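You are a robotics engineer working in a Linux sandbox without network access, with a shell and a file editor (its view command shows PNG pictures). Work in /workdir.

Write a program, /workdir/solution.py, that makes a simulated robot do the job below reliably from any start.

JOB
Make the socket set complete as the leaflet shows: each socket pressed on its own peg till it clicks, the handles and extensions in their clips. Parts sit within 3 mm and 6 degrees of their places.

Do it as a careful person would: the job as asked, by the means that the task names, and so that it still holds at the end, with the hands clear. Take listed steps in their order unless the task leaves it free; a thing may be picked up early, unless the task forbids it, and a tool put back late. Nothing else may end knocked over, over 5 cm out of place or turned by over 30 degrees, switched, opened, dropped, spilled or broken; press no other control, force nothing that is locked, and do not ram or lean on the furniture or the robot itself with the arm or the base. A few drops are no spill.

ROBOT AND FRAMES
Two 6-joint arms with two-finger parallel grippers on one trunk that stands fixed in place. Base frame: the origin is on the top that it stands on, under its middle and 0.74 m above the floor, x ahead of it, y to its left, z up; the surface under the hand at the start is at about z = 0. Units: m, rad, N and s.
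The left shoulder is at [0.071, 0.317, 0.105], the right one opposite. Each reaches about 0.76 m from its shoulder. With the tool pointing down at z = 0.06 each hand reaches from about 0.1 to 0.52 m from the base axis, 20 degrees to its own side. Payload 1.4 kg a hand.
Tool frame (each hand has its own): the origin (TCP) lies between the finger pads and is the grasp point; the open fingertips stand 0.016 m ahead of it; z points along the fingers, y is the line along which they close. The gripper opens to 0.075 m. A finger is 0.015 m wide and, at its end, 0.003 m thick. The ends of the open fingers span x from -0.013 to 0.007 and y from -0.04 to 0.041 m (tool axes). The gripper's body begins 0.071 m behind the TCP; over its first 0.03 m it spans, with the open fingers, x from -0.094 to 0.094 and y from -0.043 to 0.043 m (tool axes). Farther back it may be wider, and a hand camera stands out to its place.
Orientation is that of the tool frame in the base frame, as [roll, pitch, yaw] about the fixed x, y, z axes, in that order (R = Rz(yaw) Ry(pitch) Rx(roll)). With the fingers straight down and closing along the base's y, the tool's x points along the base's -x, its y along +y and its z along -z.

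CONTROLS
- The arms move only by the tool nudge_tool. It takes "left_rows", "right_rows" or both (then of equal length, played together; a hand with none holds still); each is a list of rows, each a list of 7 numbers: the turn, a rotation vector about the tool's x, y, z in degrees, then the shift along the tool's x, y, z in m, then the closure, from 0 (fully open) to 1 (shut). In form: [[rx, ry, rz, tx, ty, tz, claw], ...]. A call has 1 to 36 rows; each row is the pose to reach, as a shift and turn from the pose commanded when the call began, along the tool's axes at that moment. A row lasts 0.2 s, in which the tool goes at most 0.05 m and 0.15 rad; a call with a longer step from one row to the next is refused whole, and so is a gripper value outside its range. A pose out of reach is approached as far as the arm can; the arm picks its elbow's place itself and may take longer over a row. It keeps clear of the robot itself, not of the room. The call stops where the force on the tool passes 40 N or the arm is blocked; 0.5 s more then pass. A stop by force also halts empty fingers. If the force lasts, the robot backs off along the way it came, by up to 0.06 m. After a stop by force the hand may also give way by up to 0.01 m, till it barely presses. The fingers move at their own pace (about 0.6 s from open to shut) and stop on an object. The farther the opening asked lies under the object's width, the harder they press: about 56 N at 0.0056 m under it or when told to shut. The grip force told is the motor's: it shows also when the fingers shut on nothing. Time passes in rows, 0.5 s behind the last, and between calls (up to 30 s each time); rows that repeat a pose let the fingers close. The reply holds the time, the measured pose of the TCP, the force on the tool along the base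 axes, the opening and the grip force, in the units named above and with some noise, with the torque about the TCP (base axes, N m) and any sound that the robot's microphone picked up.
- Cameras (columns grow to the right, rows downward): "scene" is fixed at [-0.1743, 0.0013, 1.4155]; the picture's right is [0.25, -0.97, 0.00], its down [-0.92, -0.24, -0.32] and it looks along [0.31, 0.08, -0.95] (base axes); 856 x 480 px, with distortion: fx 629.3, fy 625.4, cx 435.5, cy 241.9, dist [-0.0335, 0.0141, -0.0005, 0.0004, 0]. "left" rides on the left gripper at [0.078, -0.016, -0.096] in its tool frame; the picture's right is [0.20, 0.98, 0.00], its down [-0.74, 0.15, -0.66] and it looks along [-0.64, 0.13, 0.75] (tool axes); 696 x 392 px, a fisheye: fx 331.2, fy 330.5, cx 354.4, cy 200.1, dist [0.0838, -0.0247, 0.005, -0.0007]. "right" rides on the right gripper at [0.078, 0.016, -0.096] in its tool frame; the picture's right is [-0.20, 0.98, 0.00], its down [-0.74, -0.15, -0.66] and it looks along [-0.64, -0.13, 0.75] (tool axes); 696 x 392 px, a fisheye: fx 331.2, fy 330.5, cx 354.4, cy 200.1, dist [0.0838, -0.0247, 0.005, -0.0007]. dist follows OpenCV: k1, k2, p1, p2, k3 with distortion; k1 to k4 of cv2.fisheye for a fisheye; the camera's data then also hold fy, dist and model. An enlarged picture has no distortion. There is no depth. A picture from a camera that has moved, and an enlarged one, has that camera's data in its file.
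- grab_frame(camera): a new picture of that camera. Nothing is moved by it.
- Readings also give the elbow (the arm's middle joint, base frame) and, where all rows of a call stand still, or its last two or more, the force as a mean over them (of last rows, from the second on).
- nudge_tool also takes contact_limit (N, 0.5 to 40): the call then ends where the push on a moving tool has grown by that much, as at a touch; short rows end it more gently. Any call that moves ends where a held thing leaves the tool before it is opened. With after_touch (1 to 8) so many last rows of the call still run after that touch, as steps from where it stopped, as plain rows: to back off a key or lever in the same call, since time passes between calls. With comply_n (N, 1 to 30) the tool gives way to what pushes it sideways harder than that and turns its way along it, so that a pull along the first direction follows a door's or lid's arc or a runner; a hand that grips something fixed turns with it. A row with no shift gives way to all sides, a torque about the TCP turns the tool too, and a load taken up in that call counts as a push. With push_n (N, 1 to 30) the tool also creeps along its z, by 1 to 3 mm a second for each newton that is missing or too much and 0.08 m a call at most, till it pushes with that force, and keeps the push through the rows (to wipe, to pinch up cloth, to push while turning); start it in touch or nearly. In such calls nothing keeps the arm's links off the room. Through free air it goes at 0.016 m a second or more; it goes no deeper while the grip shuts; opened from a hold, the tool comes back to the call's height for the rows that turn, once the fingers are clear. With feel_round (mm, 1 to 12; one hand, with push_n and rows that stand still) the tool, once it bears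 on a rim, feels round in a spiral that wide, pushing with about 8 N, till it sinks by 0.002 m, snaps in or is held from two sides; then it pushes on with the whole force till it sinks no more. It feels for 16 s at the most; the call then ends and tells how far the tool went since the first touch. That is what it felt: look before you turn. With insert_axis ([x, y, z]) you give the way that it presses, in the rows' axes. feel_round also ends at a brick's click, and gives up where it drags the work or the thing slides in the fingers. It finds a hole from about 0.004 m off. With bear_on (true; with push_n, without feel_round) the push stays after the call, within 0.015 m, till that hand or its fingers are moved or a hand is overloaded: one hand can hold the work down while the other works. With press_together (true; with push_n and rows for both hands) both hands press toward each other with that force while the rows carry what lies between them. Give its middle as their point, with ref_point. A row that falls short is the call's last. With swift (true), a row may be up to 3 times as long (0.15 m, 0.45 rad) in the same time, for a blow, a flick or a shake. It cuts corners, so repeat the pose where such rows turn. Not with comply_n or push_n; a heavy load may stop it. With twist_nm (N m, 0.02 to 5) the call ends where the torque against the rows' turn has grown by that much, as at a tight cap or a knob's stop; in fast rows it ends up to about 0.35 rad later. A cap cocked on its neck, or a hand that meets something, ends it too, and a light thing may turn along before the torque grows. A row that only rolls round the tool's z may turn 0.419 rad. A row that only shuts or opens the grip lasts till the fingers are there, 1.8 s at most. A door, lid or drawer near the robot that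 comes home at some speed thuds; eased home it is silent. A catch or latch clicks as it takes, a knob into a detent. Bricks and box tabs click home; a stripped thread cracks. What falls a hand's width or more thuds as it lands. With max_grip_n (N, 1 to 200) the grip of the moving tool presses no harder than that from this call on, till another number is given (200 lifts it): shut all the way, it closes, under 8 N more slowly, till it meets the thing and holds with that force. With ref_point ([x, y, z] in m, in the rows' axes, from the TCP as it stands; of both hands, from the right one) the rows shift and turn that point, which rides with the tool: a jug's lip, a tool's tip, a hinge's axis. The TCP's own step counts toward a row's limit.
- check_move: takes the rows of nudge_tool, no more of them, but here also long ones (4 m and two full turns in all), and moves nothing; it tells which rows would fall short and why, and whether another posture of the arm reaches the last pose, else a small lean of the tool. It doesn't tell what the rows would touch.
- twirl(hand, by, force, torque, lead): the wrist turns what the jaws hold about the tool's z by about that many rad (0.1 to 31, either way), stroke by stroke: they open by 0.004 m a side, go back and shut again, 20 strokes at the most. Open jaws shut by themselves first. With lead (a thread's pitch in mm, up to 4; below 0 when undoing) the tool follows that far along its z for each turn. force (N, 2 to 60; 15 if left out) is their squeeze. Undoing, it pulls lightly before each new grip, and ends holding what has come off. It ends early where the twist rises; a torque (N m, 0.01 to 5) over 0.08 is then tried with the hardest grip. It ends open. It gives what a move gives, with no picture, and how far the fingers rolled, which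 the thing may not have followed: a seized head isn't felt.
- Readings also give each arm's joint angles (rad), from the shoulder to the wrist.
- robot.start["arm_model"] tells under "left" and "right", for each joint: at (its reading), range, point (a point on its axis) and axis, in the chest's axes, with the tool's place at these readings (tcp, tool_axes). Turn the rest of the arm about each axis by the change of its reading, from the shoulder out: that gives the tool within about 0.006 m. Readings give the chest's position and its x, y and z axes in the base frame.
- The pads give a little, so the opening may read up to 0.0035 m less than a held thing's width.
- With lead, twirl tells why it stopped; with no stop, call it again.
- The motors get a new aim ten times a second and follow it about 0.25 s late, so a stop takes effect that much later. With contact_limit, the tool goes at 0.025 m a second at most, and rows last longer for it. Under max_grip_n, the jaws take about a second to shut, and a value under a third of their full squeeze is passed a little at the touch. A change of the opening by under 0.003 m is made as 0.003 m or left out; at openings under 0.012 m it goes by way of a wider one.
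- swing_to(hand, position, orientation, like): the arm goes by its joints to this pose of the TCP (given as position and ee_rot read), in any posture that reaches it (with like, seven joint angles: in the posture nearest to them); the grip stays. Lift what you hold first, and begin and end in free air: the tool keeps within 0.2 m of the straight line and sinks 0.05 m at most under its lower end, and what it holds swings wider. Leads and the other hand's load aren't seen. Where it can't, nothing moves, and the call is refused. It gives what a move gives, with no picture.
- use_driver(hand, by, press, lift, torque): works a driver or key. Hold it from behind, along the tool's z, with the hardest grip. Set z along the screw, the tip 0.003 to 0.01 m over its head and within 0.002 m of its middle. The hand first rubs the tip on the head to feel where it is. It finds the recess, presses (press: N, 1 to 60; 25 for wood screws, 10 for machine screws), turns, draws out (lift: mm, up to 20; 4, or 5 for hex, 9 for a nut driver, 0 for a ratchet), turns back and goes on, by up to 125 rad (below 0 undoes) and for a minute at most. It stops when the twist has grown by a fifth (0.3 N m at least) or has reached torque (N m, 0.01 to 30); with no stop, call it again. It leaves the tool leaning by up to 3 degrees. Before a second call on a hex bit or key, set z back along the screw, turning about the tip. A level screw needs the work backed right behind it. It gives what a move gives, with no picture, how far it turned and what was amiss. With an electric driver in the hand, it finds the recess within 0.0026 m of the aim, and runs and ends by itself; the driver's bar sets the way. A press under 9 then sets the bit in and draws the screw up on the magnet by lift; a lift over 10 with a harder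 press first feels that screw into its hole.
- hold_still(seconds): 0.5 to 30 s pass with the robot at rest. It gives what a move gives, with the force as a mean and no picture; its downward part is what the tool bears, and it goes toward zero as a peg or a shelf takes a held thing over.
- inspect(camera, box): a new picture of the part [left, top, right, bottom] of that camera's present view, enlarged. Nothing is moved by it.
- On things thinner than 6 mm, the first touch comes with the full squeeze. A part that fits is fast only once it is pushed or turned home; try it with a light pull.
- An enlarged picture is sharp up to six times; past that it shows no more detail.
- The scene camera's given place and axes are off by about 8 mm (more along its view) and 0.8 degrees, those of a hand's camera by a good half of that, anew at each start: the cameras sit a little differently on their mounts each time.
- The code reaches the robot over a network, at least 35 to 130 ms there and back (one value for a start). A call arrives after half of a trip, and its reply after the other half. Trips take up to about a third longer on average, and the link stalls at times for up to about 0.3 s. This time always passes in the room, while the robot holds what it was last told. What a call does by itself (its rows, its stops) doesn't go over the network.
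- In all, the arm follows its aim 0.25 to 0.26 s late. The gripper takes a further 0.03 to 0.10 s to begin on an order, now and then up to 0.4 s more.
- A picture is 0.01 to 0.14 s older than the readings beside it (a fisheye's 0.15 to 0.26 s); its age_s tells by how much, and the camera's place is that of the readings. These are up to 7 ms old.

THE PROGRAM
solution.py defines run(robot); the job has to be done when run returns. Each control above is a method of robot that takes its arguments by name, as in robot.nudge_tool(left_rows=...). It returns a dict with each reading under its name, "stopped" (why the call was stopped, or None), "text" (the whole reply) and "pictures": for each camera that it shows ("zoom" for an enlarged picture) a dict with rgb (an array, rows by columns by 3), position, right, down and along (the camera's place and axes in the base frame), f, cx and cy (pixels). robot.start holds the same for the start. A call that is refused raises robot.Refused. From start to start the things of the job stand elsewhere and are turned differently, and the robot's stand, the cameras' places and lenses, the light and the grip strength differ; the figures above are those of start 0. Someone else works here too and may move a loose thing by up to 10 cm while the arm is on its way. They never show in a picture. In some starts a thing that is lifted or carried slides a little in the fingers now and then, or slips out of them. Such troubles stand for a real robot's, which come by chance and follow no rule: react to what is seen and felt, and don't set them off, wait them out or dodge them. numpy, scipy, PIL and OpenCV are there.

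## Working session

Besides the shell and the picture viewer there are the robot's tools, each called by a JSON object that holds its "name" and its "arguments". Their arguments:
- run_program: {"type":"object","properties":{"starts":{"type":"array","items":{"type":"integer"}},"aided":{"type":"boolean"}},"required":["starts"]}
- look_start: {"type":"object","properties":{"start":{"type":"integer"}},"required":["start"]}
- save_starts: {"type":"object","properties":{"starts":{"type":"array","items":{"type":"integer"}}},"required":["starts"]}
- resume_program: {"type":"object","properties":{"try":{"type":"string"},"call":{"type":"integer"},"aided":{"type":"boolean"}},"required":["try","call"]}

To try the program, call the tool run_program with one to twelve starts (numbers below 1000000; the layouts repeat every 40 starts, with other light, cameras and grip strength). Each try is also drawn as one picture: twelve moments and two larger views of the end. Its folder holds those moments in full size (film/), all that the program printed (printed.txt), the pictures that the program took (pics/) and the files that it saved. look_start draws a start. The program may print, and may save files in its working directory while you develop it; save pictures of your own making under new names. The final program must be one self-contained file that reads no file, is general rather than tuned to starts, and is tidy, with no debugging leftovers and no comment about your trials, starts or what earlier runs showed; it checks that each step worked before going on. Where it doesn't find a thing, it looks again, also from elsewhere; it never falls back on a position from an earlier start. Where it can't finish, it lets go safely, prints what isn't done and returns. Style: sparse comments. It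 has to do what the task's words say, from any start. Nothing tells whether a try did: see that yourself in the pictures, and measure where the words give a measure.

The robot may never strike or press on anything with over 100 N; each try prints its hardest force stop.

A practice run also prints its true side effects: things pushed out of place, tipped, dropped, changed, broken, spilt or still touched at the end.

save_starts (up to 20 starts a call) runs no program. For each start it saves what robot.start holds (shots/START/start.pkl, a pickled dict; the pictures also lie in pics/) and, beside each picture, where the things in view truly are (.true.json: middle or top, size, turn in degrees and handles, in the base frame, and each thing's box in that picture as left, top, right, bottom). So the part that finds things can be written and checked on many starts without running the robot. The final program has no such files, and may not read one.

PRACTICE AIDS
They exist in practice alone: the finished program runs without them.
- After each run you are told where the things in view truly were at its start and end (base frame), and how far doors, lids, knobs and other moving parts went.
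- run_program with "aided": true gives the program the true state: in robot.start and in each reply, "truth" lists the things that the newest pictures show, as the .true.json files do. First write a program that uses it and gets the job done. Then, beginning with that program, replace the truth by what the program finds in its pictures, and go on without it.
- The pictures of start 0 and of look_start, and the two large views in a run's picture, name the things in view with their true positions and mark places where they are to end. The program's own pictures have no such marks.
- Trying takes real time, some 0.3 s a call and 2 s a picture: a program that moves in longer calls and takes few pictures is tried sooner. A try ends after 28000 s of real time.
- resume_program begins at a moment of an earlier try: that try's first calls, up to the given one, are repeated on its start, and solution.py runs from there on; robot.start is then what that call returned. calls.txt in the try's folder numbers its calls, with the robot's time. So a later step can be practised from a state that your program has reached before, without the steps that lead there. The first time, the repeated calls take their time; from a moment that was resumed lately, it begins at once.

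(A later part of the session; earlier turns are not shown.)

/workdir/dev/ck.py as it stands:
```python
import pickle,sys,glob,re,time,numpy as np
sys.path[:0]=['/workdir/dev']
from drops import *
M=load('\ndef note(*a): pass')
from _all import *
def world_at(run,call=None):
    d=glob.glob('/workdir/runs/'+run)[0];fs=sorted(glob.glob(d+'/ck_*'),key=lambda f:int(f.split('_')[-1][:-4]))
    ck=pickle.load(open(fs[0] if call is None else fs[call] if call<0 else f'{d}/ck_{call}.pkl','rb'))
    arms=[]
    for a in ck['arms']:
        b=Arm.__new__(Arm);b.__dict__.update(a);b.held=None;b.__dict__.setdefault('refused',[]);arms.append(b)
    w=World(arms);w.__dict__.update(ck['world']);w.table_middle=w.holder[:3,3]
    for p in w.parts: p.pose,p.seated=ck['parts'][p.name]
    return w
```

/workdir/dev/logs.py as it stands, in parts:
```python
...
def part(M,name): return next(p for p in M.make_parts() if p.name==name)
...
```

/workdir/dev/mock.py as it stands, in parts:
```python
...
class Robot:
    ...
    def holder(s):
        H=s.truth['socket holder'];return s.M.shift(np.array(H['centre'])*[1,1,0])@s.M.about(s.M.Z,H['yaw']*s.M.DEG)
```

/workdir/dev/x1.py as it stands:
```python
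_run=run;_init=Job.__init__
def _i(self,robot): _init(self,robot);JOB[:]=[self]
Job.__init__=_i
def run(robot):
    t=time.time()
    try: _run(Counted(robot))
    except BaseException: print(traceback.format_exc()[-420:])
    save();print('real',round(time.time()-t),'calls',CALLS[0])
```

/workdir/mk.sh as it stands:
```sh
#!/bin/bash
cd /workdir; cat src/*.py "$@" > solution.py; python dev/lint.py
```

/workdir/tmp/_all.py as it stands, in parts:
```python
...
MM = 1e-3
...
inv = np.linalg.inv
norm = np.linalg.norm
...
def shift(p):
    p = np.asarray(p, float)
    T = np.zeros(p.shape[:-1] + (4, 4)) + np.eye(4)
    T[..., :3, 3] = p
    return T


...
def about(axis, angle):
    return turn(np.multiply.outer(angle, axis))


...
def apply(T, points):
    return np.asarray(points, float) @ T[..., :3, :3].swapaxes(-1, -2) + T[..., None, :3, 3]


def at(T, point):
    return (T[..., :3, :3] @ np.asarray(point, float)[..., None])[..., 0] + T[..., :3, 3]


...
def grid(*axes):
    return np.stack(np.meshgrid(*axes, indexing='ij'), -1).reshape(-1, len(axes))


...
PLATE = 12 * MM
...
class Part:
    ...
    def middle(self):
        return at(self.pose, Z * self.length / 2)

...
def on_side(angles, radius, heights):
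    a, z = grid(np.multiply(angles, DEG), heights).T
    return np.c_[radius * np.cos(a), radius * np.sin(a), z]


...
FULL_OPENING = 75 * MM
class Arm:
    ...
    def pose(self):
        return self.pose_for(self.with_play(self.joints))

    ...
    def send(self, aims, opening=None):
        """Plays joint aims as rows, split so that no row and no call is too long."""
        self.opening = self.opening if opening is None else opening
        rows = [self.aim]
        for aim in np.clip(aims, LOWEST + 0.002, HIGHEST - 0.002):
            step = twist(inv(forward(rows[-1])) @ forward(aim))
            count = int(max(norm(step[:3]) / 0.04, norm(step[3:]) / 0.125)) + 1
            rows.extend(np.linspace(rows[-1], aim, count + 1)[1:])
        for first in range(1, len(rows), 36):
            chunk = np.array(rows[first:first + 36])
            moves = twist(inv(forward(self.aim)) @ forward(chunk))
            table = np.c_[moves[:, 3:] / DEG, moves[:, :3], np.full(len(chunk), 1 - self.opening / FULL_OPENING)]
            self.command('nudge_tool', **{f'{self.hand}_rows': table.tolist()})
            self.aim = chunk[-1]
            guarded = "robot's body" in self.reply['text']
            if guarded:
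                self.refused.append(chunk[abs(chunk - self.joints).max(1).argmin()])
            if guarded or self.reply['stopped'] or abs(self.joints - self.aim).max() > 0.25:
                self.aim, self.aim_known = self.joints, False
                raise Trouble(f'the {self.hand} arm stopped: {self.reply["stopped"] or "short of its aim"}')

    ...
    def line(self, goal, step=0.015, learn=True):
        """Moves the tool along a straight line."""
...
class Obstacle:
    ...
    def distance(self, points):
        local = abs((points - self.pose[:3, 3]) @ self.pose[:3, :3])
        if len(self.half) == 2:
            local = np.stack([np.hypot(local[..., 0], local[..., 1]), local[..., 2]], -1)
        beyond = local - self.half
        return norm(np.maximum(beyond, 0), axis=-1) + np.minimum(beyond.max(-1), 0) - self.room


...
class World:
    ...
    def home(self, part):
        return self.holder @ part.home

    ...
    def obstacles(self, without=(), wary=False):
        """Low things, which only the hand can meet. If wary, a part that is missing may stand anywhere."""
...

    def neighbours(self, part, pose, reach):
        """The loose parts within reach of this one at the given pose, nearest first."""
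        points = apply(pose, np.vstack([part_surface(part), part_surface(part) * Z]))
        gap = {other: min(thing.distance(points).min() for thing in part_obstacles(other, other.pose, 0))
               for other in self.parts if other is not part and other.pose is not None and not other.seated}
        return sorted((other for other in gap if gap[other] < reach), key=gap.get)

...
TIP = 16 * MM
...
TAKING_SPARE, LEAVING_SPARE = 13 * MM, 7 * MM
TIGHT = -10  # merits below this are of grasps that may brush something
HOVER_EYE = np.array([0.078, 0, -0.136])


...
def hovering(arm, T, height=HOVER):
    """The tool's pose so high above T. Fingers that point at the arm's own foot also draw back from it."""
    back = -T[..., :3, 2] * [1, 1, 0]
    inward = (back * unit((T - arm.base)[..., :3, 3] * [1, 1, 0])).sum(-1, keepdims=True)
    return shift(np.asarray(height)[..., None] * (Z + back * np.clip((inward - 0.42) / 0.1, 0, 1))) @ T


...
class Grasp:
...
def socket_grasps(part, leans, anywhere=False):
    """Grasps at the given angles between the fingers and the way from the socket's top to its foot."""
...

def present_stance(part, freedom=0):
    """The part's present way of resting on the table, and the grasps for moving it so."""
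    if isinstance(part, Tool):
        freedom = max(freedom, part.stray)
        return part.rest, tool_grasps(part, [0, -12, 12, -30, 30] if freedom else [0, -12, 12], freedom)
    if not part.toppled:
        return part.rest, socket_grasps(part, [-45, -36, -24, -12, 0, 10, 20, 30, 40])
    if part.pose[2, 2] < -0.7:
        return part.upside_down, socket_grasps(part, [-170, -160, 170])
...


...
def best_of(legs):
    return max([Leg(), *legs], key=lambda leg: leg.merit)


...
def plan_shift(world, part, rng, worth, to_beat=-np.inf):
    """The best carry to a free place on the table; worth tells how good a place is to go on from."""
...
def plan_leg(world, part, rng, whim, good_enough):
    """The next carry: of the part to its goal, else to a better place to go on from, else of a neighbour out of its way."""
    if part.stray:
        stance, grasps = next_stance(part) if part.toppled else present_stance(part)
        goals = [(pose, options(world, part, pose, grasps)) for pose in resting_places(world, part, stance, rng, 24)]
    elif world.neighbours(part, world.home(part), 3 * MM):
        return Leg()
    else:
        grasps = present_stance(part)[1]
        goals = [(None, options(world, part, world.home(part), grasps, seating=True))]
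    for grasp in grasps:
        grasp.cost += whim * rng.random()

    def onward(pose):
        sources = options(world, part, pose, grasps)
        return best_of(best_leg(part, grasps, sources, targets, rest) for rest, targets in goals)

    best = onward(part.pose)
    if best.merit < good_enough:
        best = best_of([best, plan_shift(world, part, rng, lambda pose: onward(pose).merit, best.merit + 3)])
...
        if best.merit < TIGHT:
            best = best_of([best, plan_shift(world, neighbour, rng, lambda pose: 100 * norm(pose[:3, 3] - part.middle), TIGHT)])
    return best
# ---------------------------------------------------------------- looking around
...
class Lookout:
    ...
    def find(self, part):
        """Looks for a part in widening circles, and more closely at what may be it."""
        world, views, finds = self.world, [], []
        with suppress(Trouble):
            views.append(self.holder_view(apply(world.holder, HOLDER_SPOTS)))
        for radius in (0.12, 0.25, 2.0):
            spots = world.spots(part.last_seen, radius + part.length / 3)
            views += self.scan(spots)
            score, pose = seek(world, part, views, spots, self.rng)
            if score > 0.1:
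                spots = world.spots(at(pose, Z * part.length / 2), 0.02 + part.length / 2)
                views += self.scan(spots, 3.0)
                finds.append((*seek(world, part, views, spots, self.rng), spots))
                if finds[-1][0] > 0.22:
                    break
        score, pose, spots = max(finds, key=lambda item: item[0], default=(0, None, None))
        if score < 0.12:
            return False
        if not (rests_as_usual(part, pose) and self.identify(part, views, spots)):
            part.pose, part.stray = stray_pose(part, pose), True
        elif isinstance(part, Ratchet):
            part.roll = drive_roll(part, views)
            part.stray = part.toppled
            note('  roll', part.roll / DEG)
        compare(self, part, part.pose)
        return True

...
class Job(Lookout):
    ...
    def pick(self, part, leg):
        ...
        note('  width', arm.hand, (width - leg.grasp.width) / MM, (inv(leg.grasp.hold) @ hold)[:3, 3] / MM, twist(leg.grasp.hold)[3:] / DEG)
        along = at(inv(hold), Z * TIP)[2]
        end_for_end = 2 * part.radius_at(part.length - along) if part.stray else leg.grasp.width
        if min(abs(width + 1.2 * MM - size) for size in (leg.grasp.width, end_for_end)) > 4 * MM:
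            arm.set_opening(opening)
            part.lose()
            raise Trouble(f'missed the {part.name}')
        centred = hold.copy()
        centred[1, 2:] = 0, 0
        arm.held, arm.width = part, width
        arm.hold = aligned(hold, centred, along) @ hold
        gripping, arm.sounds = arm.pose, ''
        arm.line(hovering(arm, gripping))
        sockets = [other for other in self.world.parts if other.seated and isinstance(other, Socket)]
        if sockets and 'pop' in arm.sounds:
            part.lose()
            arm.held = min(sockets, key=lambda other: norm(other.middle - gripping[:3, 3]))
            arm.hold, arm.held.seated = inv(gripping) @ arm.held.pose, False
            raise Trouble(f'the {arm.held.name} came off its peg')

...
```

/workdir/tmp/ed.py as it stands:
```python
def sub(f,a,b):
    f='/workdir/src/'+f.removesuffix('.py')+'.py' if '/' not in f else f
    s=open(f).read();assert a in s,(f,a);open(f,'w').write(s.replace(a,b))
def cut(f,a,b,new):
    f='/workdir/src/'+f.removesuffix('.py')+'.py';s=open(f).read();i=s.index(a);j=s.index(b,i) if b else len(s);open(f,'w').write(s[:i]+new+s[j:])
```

View /workdir/tmp/a.png

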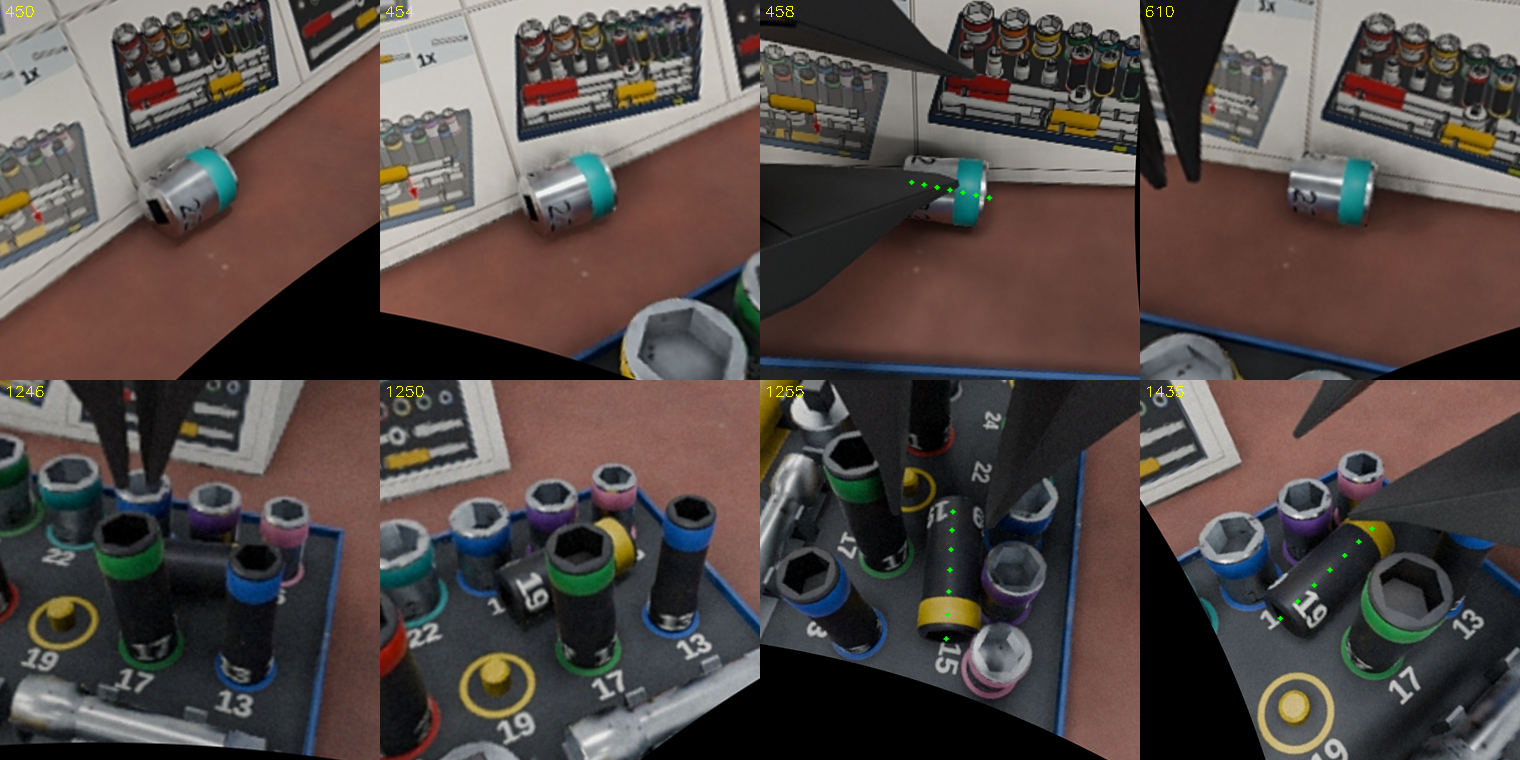

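```bash
cd /workdir && cat > tmp/e8.py <<'E'
import sys;sys.path.insert(0,'tmp')
from ed import *
sub('g_plan','''def present_stance(''','''def end_grasps(part):
    """Grasps of a lying socket by its two ends."""
    return [Grasp(inv(shift(Z * part.length / 2) @ about(X, side * np.pi / 2) @ shift([aside, 0, depth - TIP])),
                  part.length, 5 + 4 * part.deep + 400 * (abs(aside) + 4 * MM - depth))
            for side, aside, depth in grid([-1, 1], [-4 * MM, 0, 4 * MM], [0, 4 * MM])]


def present_stance(''')
sub('g_plan',"""    return part.on_its_side, socket_grasps(part, [-140, -115, -90, -65, -45, 45, 65, 90, 115, 140], freedom > 0)
""","""    grasps = socket_grasps(part, [-140, -115, -90, -65, -45, 45, 65, 90, 115, 140], freedom > 0)
    return part.on_its_side, grasps + end_grasps(part) * (freedom > 1)
""")
sub('g_plan',"""    for neighbour in world.neighbours(part, part.pose, 0.07):
        if best.merit < TIGHT:
            best = best_of([best, plan_shift(world, neighbour, rng, lambda pose: 100 * norm(pose[:3, 3] - part.middle), TIGHT)])
""","""    for neighbour in world.neighbours(part, part.pose, 0.07) + world.neighbours(part, part.pose, 0.012, seated=True):
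        if best.merit < (WEDGED if neighbour.seated else TIGHT):
            best = best_of([best, plan_shift(world, neighbour, rng, lambda pose: 100 * norm(pose[:3, 3] - part.middle), TIGHT)])
""")
sub('g_plan',"may brush something\n","may brush something\nWEDGED = -23  # below this, a seated neighbour is taken off to make room\n")
sub('f_world','''    def neighbours(self, part, pose, reach):
        """The loose parts within''','''    def neighbours(self, part, pose, reach, seated=False):
        """The loose or else the seated parts within''')
sub('f_world',"other.pose is not None and not other.seated}","other.pose is not None and other.seated == seated}")
sub('e_arm',"self.opening = self.opening if opening is None else opening","self.opening = self.opening if opening is None else min(opening, FULL_OPENING)")
sub('i_job',"centred[1, 2:] = 0, 0","centred[1, 2:] = leg.grasp.hold[1, 2:]")
sub('i_job',"""        gripping, arm.sounds = arm.pose, ''
        arm.line(hovering(arm, gripping))
        sockets = [other for other in self.world.parts if other.seated and isinstance(other, Socket)]
        if sockets and 'pop' in arm.sounds:
""","""        sockets = [other for other in self.world.parts if other.seated and isinstance(other, Socket)]
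        gripping, arm.sounds, part.seated = arm.pose, '', False
        arm.line(hovering(arm, gripping))
        if sockets and part not in sockets and 'pop' in arm.sounds:
""")
sub('h_look',"if score > 0.1:","if score > 0.06:")
sub('h_look',"if score < 0.12:","if score < 0.07:")
E
python tmp/e8.py; ./mk.sh dev/dbg.py dev/x1.py; cat > tmp/mc2.py <<'E'
"""sockets lying against the leaflet, or in the aisle"""
import sys;sys.path[:0]=['dev']
from ck import *
rng=np.random.default_rng(int(sys.argv[1]));N=int(sys.argv[2]);kind=sys.argv[3];t0=time.time()
runs=[r[5:] for r in glob.glob('runs/05[346]_*')];n=0
while n<N and time.time()-t0<480:
    w=world_at(runs[rng.integers(len(runs))],-1);w0=w;k=rng.integers(16) if kind=='leaf' else rng.integers(8,16)
    for i,p in enumerate(w.parts): p.pose,p.seated=(w.home(p),True) if i<k else (None,False)
    p=w.parts[k];p.stray=True;st=shift(-at(p.on_its_side,Z*p.length/2)*[1,1,0])@p.on_its_side
    if kind=='leaf': u=rng.uniform(-.19,.19);p.pose=w.leaflet@shift([u,-.577*p.radius,0])@about(Z,np.pi*rng.integers(2))@st
    else:
        u=rng.uniform(-.14,.14);yaw=np.pi*rng.integers(2)+rng.normal(0,.1);way=rng.choice([-1,1]);last=None
        for v in .044+way*np.arange(0,.02,.0005):
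            p.pose=w.holder@shift([u,v,PLATE])@about(Z,yaw)@st
            if min(o.distance(apply(p.pose,on_side(range(0,360,30),p.radius,np.linspace(0,p.length,20)))).min() for o in w.obstacles([p])[6:])<0: break
            last=p.pose
        if last is None: continue
        p.pose=last
    n+=1;out=[];t=time.time()
    for a in range(4):
        leg=plan_leg(w,p,rng,0,6-2*a)
        if leg.part is None: out.append('NONE');break
        out.append(f'{leg.part.name[:-7]} {leg.merit:.0f}'+'E'*(leg.grasp.width==p.length))
        if leg.part is p: break
        leg.part.pose,leg.part.seated=leg.rest,False
    print(p.name[:-7],round(u*1e3),'x',round(p.middle[0]*1e3),out,round(time.time()-t),flush=True)
E
(timeout 570 python tmp/mc2.py 1 22 leaf > tmp/m1.txt 2>&1 & timeout 570 python tmp/mc2.py 1 22 aisle > tmp/m2.txt 2>&1; wait); paste -d'|' tmp/m1.txt tmp/m2.txt | column -t -s'|'
```

```text
unused: []bash: column: command not found
```

```bash
cd /workdir && ls && ls src bak dev tmp | head -150 && cat tmp/m1.txt | tail -50 && echo ------- && cat tmp/m2.txt | tail -50
```

```text
bak
bk.sh
dev
ev.sh
fin.sh
mk.sh
nt.sh
pics
runs
sh.sh
shots
solution.py
src
start0
tmp
bak:
final1.py
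src_042532_a.tgz
src_045800_b.tgz
src_053318_preseek.tgz
src_070914_c7start.tgz
src_085550_pre045.tgz
src_103653_pre049.tgz
src_111441_pre052.tgz
src_114433_pre053.tgz
src_121747_pre054.tgz
src_135717_pre056.tgz
src_145628_fin1.tgz

dev:
base.py
cam.py
ck.py
data.py
dbg.py
drops.py
exp1.py
exp2.py
exp3.py
exp4.py
exp5.py
exp6.py
exp7.py
kin.py
lint.py
logs.py
mock.py
run_survey.py
smoke.py
track.py
x1.py
x2.py
x3.py
x4.py
x5.py
x6.py
x7.py
x8.py
x9.py

src:
a_geom.py
b_model.py
c_vision.py
d_parts.py
e_arm.py
f_world.py
f_zstray.py
g_plan.py
h_look.py
i_job.py

tmp:
_all.py
a.png
armshape.py
att.py
au1.py
b1.png
ba.py
bench.py
c1.py
c2.py
c3.py
c4.py
c5.py
cal.pkl
cal1.py
cal2.py
cal3.py
cases
chk.pkl
chk.py
chk2.py
chk3.py
ck.py
ck2.py
ck3.py
ck4.py
cov.py
e.py
e1.py
e10.py
e2.py
e3.py
e4.py
e5.py
e6.py
e7.py
e8.py
e9.py
ed.py
ends.py
found_041.pkl
found_041_old.pkl
fp.py
g0.txt
g1.py
g1.txt
g2.py
gd1.py
gd2.py
geo.py
grip.py
guard.py
guard0.npy
guard1.npy
guard2.py
guard3.py
guard4.py
hd1.py
hd2.py
hd3.py
hd4.py
hd_040.pkl
he2.py
held.pkl
held.py
held2.py
hold_035_start40.pkl
hold_035_start55.pkl
hold_data.py
hold_eval.py
holds.pkl
holds2.pkl
hys.pkl
hys.py
hys2.py
kfit.py
kfit2.py
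kin.py
leaf.py
m1.py
m1.txt
m10.py
m11.py
m12.py
m2.py
m2.txt
m3.py
m4.py
m5.py
m6.py
m7.py
m8.py
brown 171 x 487 ['brown -21E'] 10
deep blue 168 x 504 ['deep blue -25E'] 16
white -4 x 475 ['white -23E'] 14
brown 79 x 461 ['brown -23E'] 8
purple -137 x 492 ['purple -1E'] 8
black -67 x 477 ['black -23E'] 7
red 36 x 427 ['red 8E'] 7
teal -171 x 454 ['teal 4E'] 8
green -74 x 491 ['green 4E'] 7
brown -3 x 477 ['brown -22E'] 8
red 135 x 427 ['red 6'] 7
purple 178 x 468 ['purple -1E'] 7
grey -68 x 477 ['grey -23E'] 7
deep yellow -40 x 470 ['deep yellow -4E'] 14
green -8 x 473 ['green 3E'] 8
grey -94 x 494 ['grey -22E'] 9
black -185 x 539 ['black -21E'] 10
green -151 x 494 ['green 4E'] 9
red 188 x 412 ['red 6'] 5
purple 73 x 480 ['purple -18E'] 9
white 18 x 454 ['white -23E'] 10
black -132 x 498 ['black -22E'] 10
-------
deep red 126 x 363 ['deep red 8'] 8
deep blue 102 x 388 ['deep blue -20'] 33
white -49 x 394 ['white 3E'] 14
deep green 11 x 317 ['deep red 14', 'deep green -21'] 44
deep yellow -27 x 381 ['grey 11', 'deep yellow -20'] 50
black 42 x 326 ['black 7'] 5
deep blue 10 x 376 ['green 7', 'deep blue -17'] 64
grey 51 x 319 ['grey 4E'] 15
black 64 x 315 ['black 7E'] 10
deep yellow -108 x 363 ['white 12', 'deep yellow -21'] 56
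deep blue 59 x 376 ['deep red 14', 'deep blue -27E'] 61
brown 105 x 324 ['brown 2E'] 8
deep red 116 x 321 ['deep red 8'] 5
deep yellow 3 x 319 ['deep yellow -5E'] 23
deep green -60 x 369 ['grey 11', 'deep green -21'] 50
deep green 51 x 335 ['deep red 14', 'deep green 1E'] 45
```

```bash
cd /workdir && cat tmp/e8.py && cat fin.sh mk.sh bk.sh && wc -l src/* bak/final1.py
```

```text
import sys;sys.path.insert(0,'tmp')
from ed import *
sub('g_plan','''def present_stance(''','''def end_grasps(part):
    """Grasps of a lying socket by its two ends."""
    return [Grasp(inv(shift(Z * part.length / 2) @ about(X, side * np.pi / 2) @ shift([aside, 0, depth - TIP])),
                  part.length, 5 + 4 * part.deep + 400 * (abs(aside) + 4 * MM - depth))
            for side, aside, depth in grid([-1, 1], [-4 * MM, 0, 4 * MM], [0, 4 * MM])]


def present_stance(''')
sub('g_plan',"""    return part.on_its_side, socket_grasps(part, [-140, -115, -90, -65, -45, 45, 65, 90, 115, 140], freedom > 0)
""","""    grasps = socket_grasps(part, [-140, -115, -90, -65, -45, 45, 65, 90, 115, 140], freedom > 0)
    return part.on_its_side, grasps + end_grasps(part) * (freedom > 1)
""")
sub('g_plan',"""    for neighbour in world.neighbours(part, part.pose, 0.07):
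        if best.merit < TIGHT:
            best = best_of([best, plan_shift(world, neighbour, rng, lambda pose: 100 * norm(pose[:3, 3] - part.middle), TIGHT)])
""","""    for neighbour in world.neighbours(part, part.pose, 0.07) + world.neighbours(part, part.pose, 0.012, seated=True):
        if best.merit < (WEDGED if neighbour.seated else TIGHT):
            best = best_of([best, plan_shift(world, neighbour, rng, lambda pose: 100 * norm(pose[:3, 3] - part.middle), TIGHT)])
""")
sub('g_plan',"may brush something\n","may brush something\nWEDGED = -23  # below this, a seated neighbour is taken off to make room\n")
sub('f_world','''    def neighbours(self, part, pose, reach):
        """The loose parts within''','''    def neighbours(self, part, pose, reach, seated=False):
        """The loose or else the seated parts within''')
sub('f_world',"other.pose is not None and not other.seated}","other.pose is not None and other.seated == seated}")
sub('e_arm',"self.opening = self.opening if opening is None else opening","self.opening = self.opening if opening is None else min(opening, FULL_OPENING)")
sub('i_job',"centred[1, 2:] = 0, 0","centred[1, 2:] = leg.grasp.hold[1, 2:]")
sub('i_job',"""        gripping, arm.sounds = arm.pose, ''
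        arm.line(hovering(arm, gripping))
        sockets = [other for other in self.world.parts if other.seated and isinstance(other, Socket)]
        if sockets and 'pop' in arm.sounds:
""","""        sockets = [other for other in self.world.parts if other.seated and isinstance(other, Socket)]
        gripping, arm.sounds, part.seated = arm.pose, '', False
        arm.line(hovering(arm, gripping))
        if sockets and part not in sockets and 'pop' in arm.sounds:
""")
sub('h_look',"if score > 0.1:","if score > 0.06:")
sub('h_look',"if score < 0.12:","if score < 0.07:")
#!/bin/bash
# the final file: src without the debugging calls
cd /workdir; python - <<'P'
import re,glob
s=''.join(open(f).read() for f in sorted(glob.glob('src/*.py')))
s=re.sub(r'(?m)^ *(note|compare|state|checkpoint)\(.*\n','',s)
open('solution.py','w').write(s.rstrip('\n')+'\n')
P
python dev/lint.py
#!/bin/bash
cd /workdir; cat src/*.py "$@" > solution.py; python dev/lint.py
#!/bin/bash
cd /workdir; tar czf bak/src_$(date +%H%M%S)_$1.tgz src dev/*.py
   117 src/a_geom.py
   143 src/b_model.py
   238 src/c_vision.py
   207 src/d_parts.py
   233 src/e_arm.py
   291 src/f_world.py
   161 src/f_zstray.py
   222 src/g_plan.py
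   258 src/h_look.py
   339 src/i_job.py
  2170 bak/final1.py
  4379 total
```

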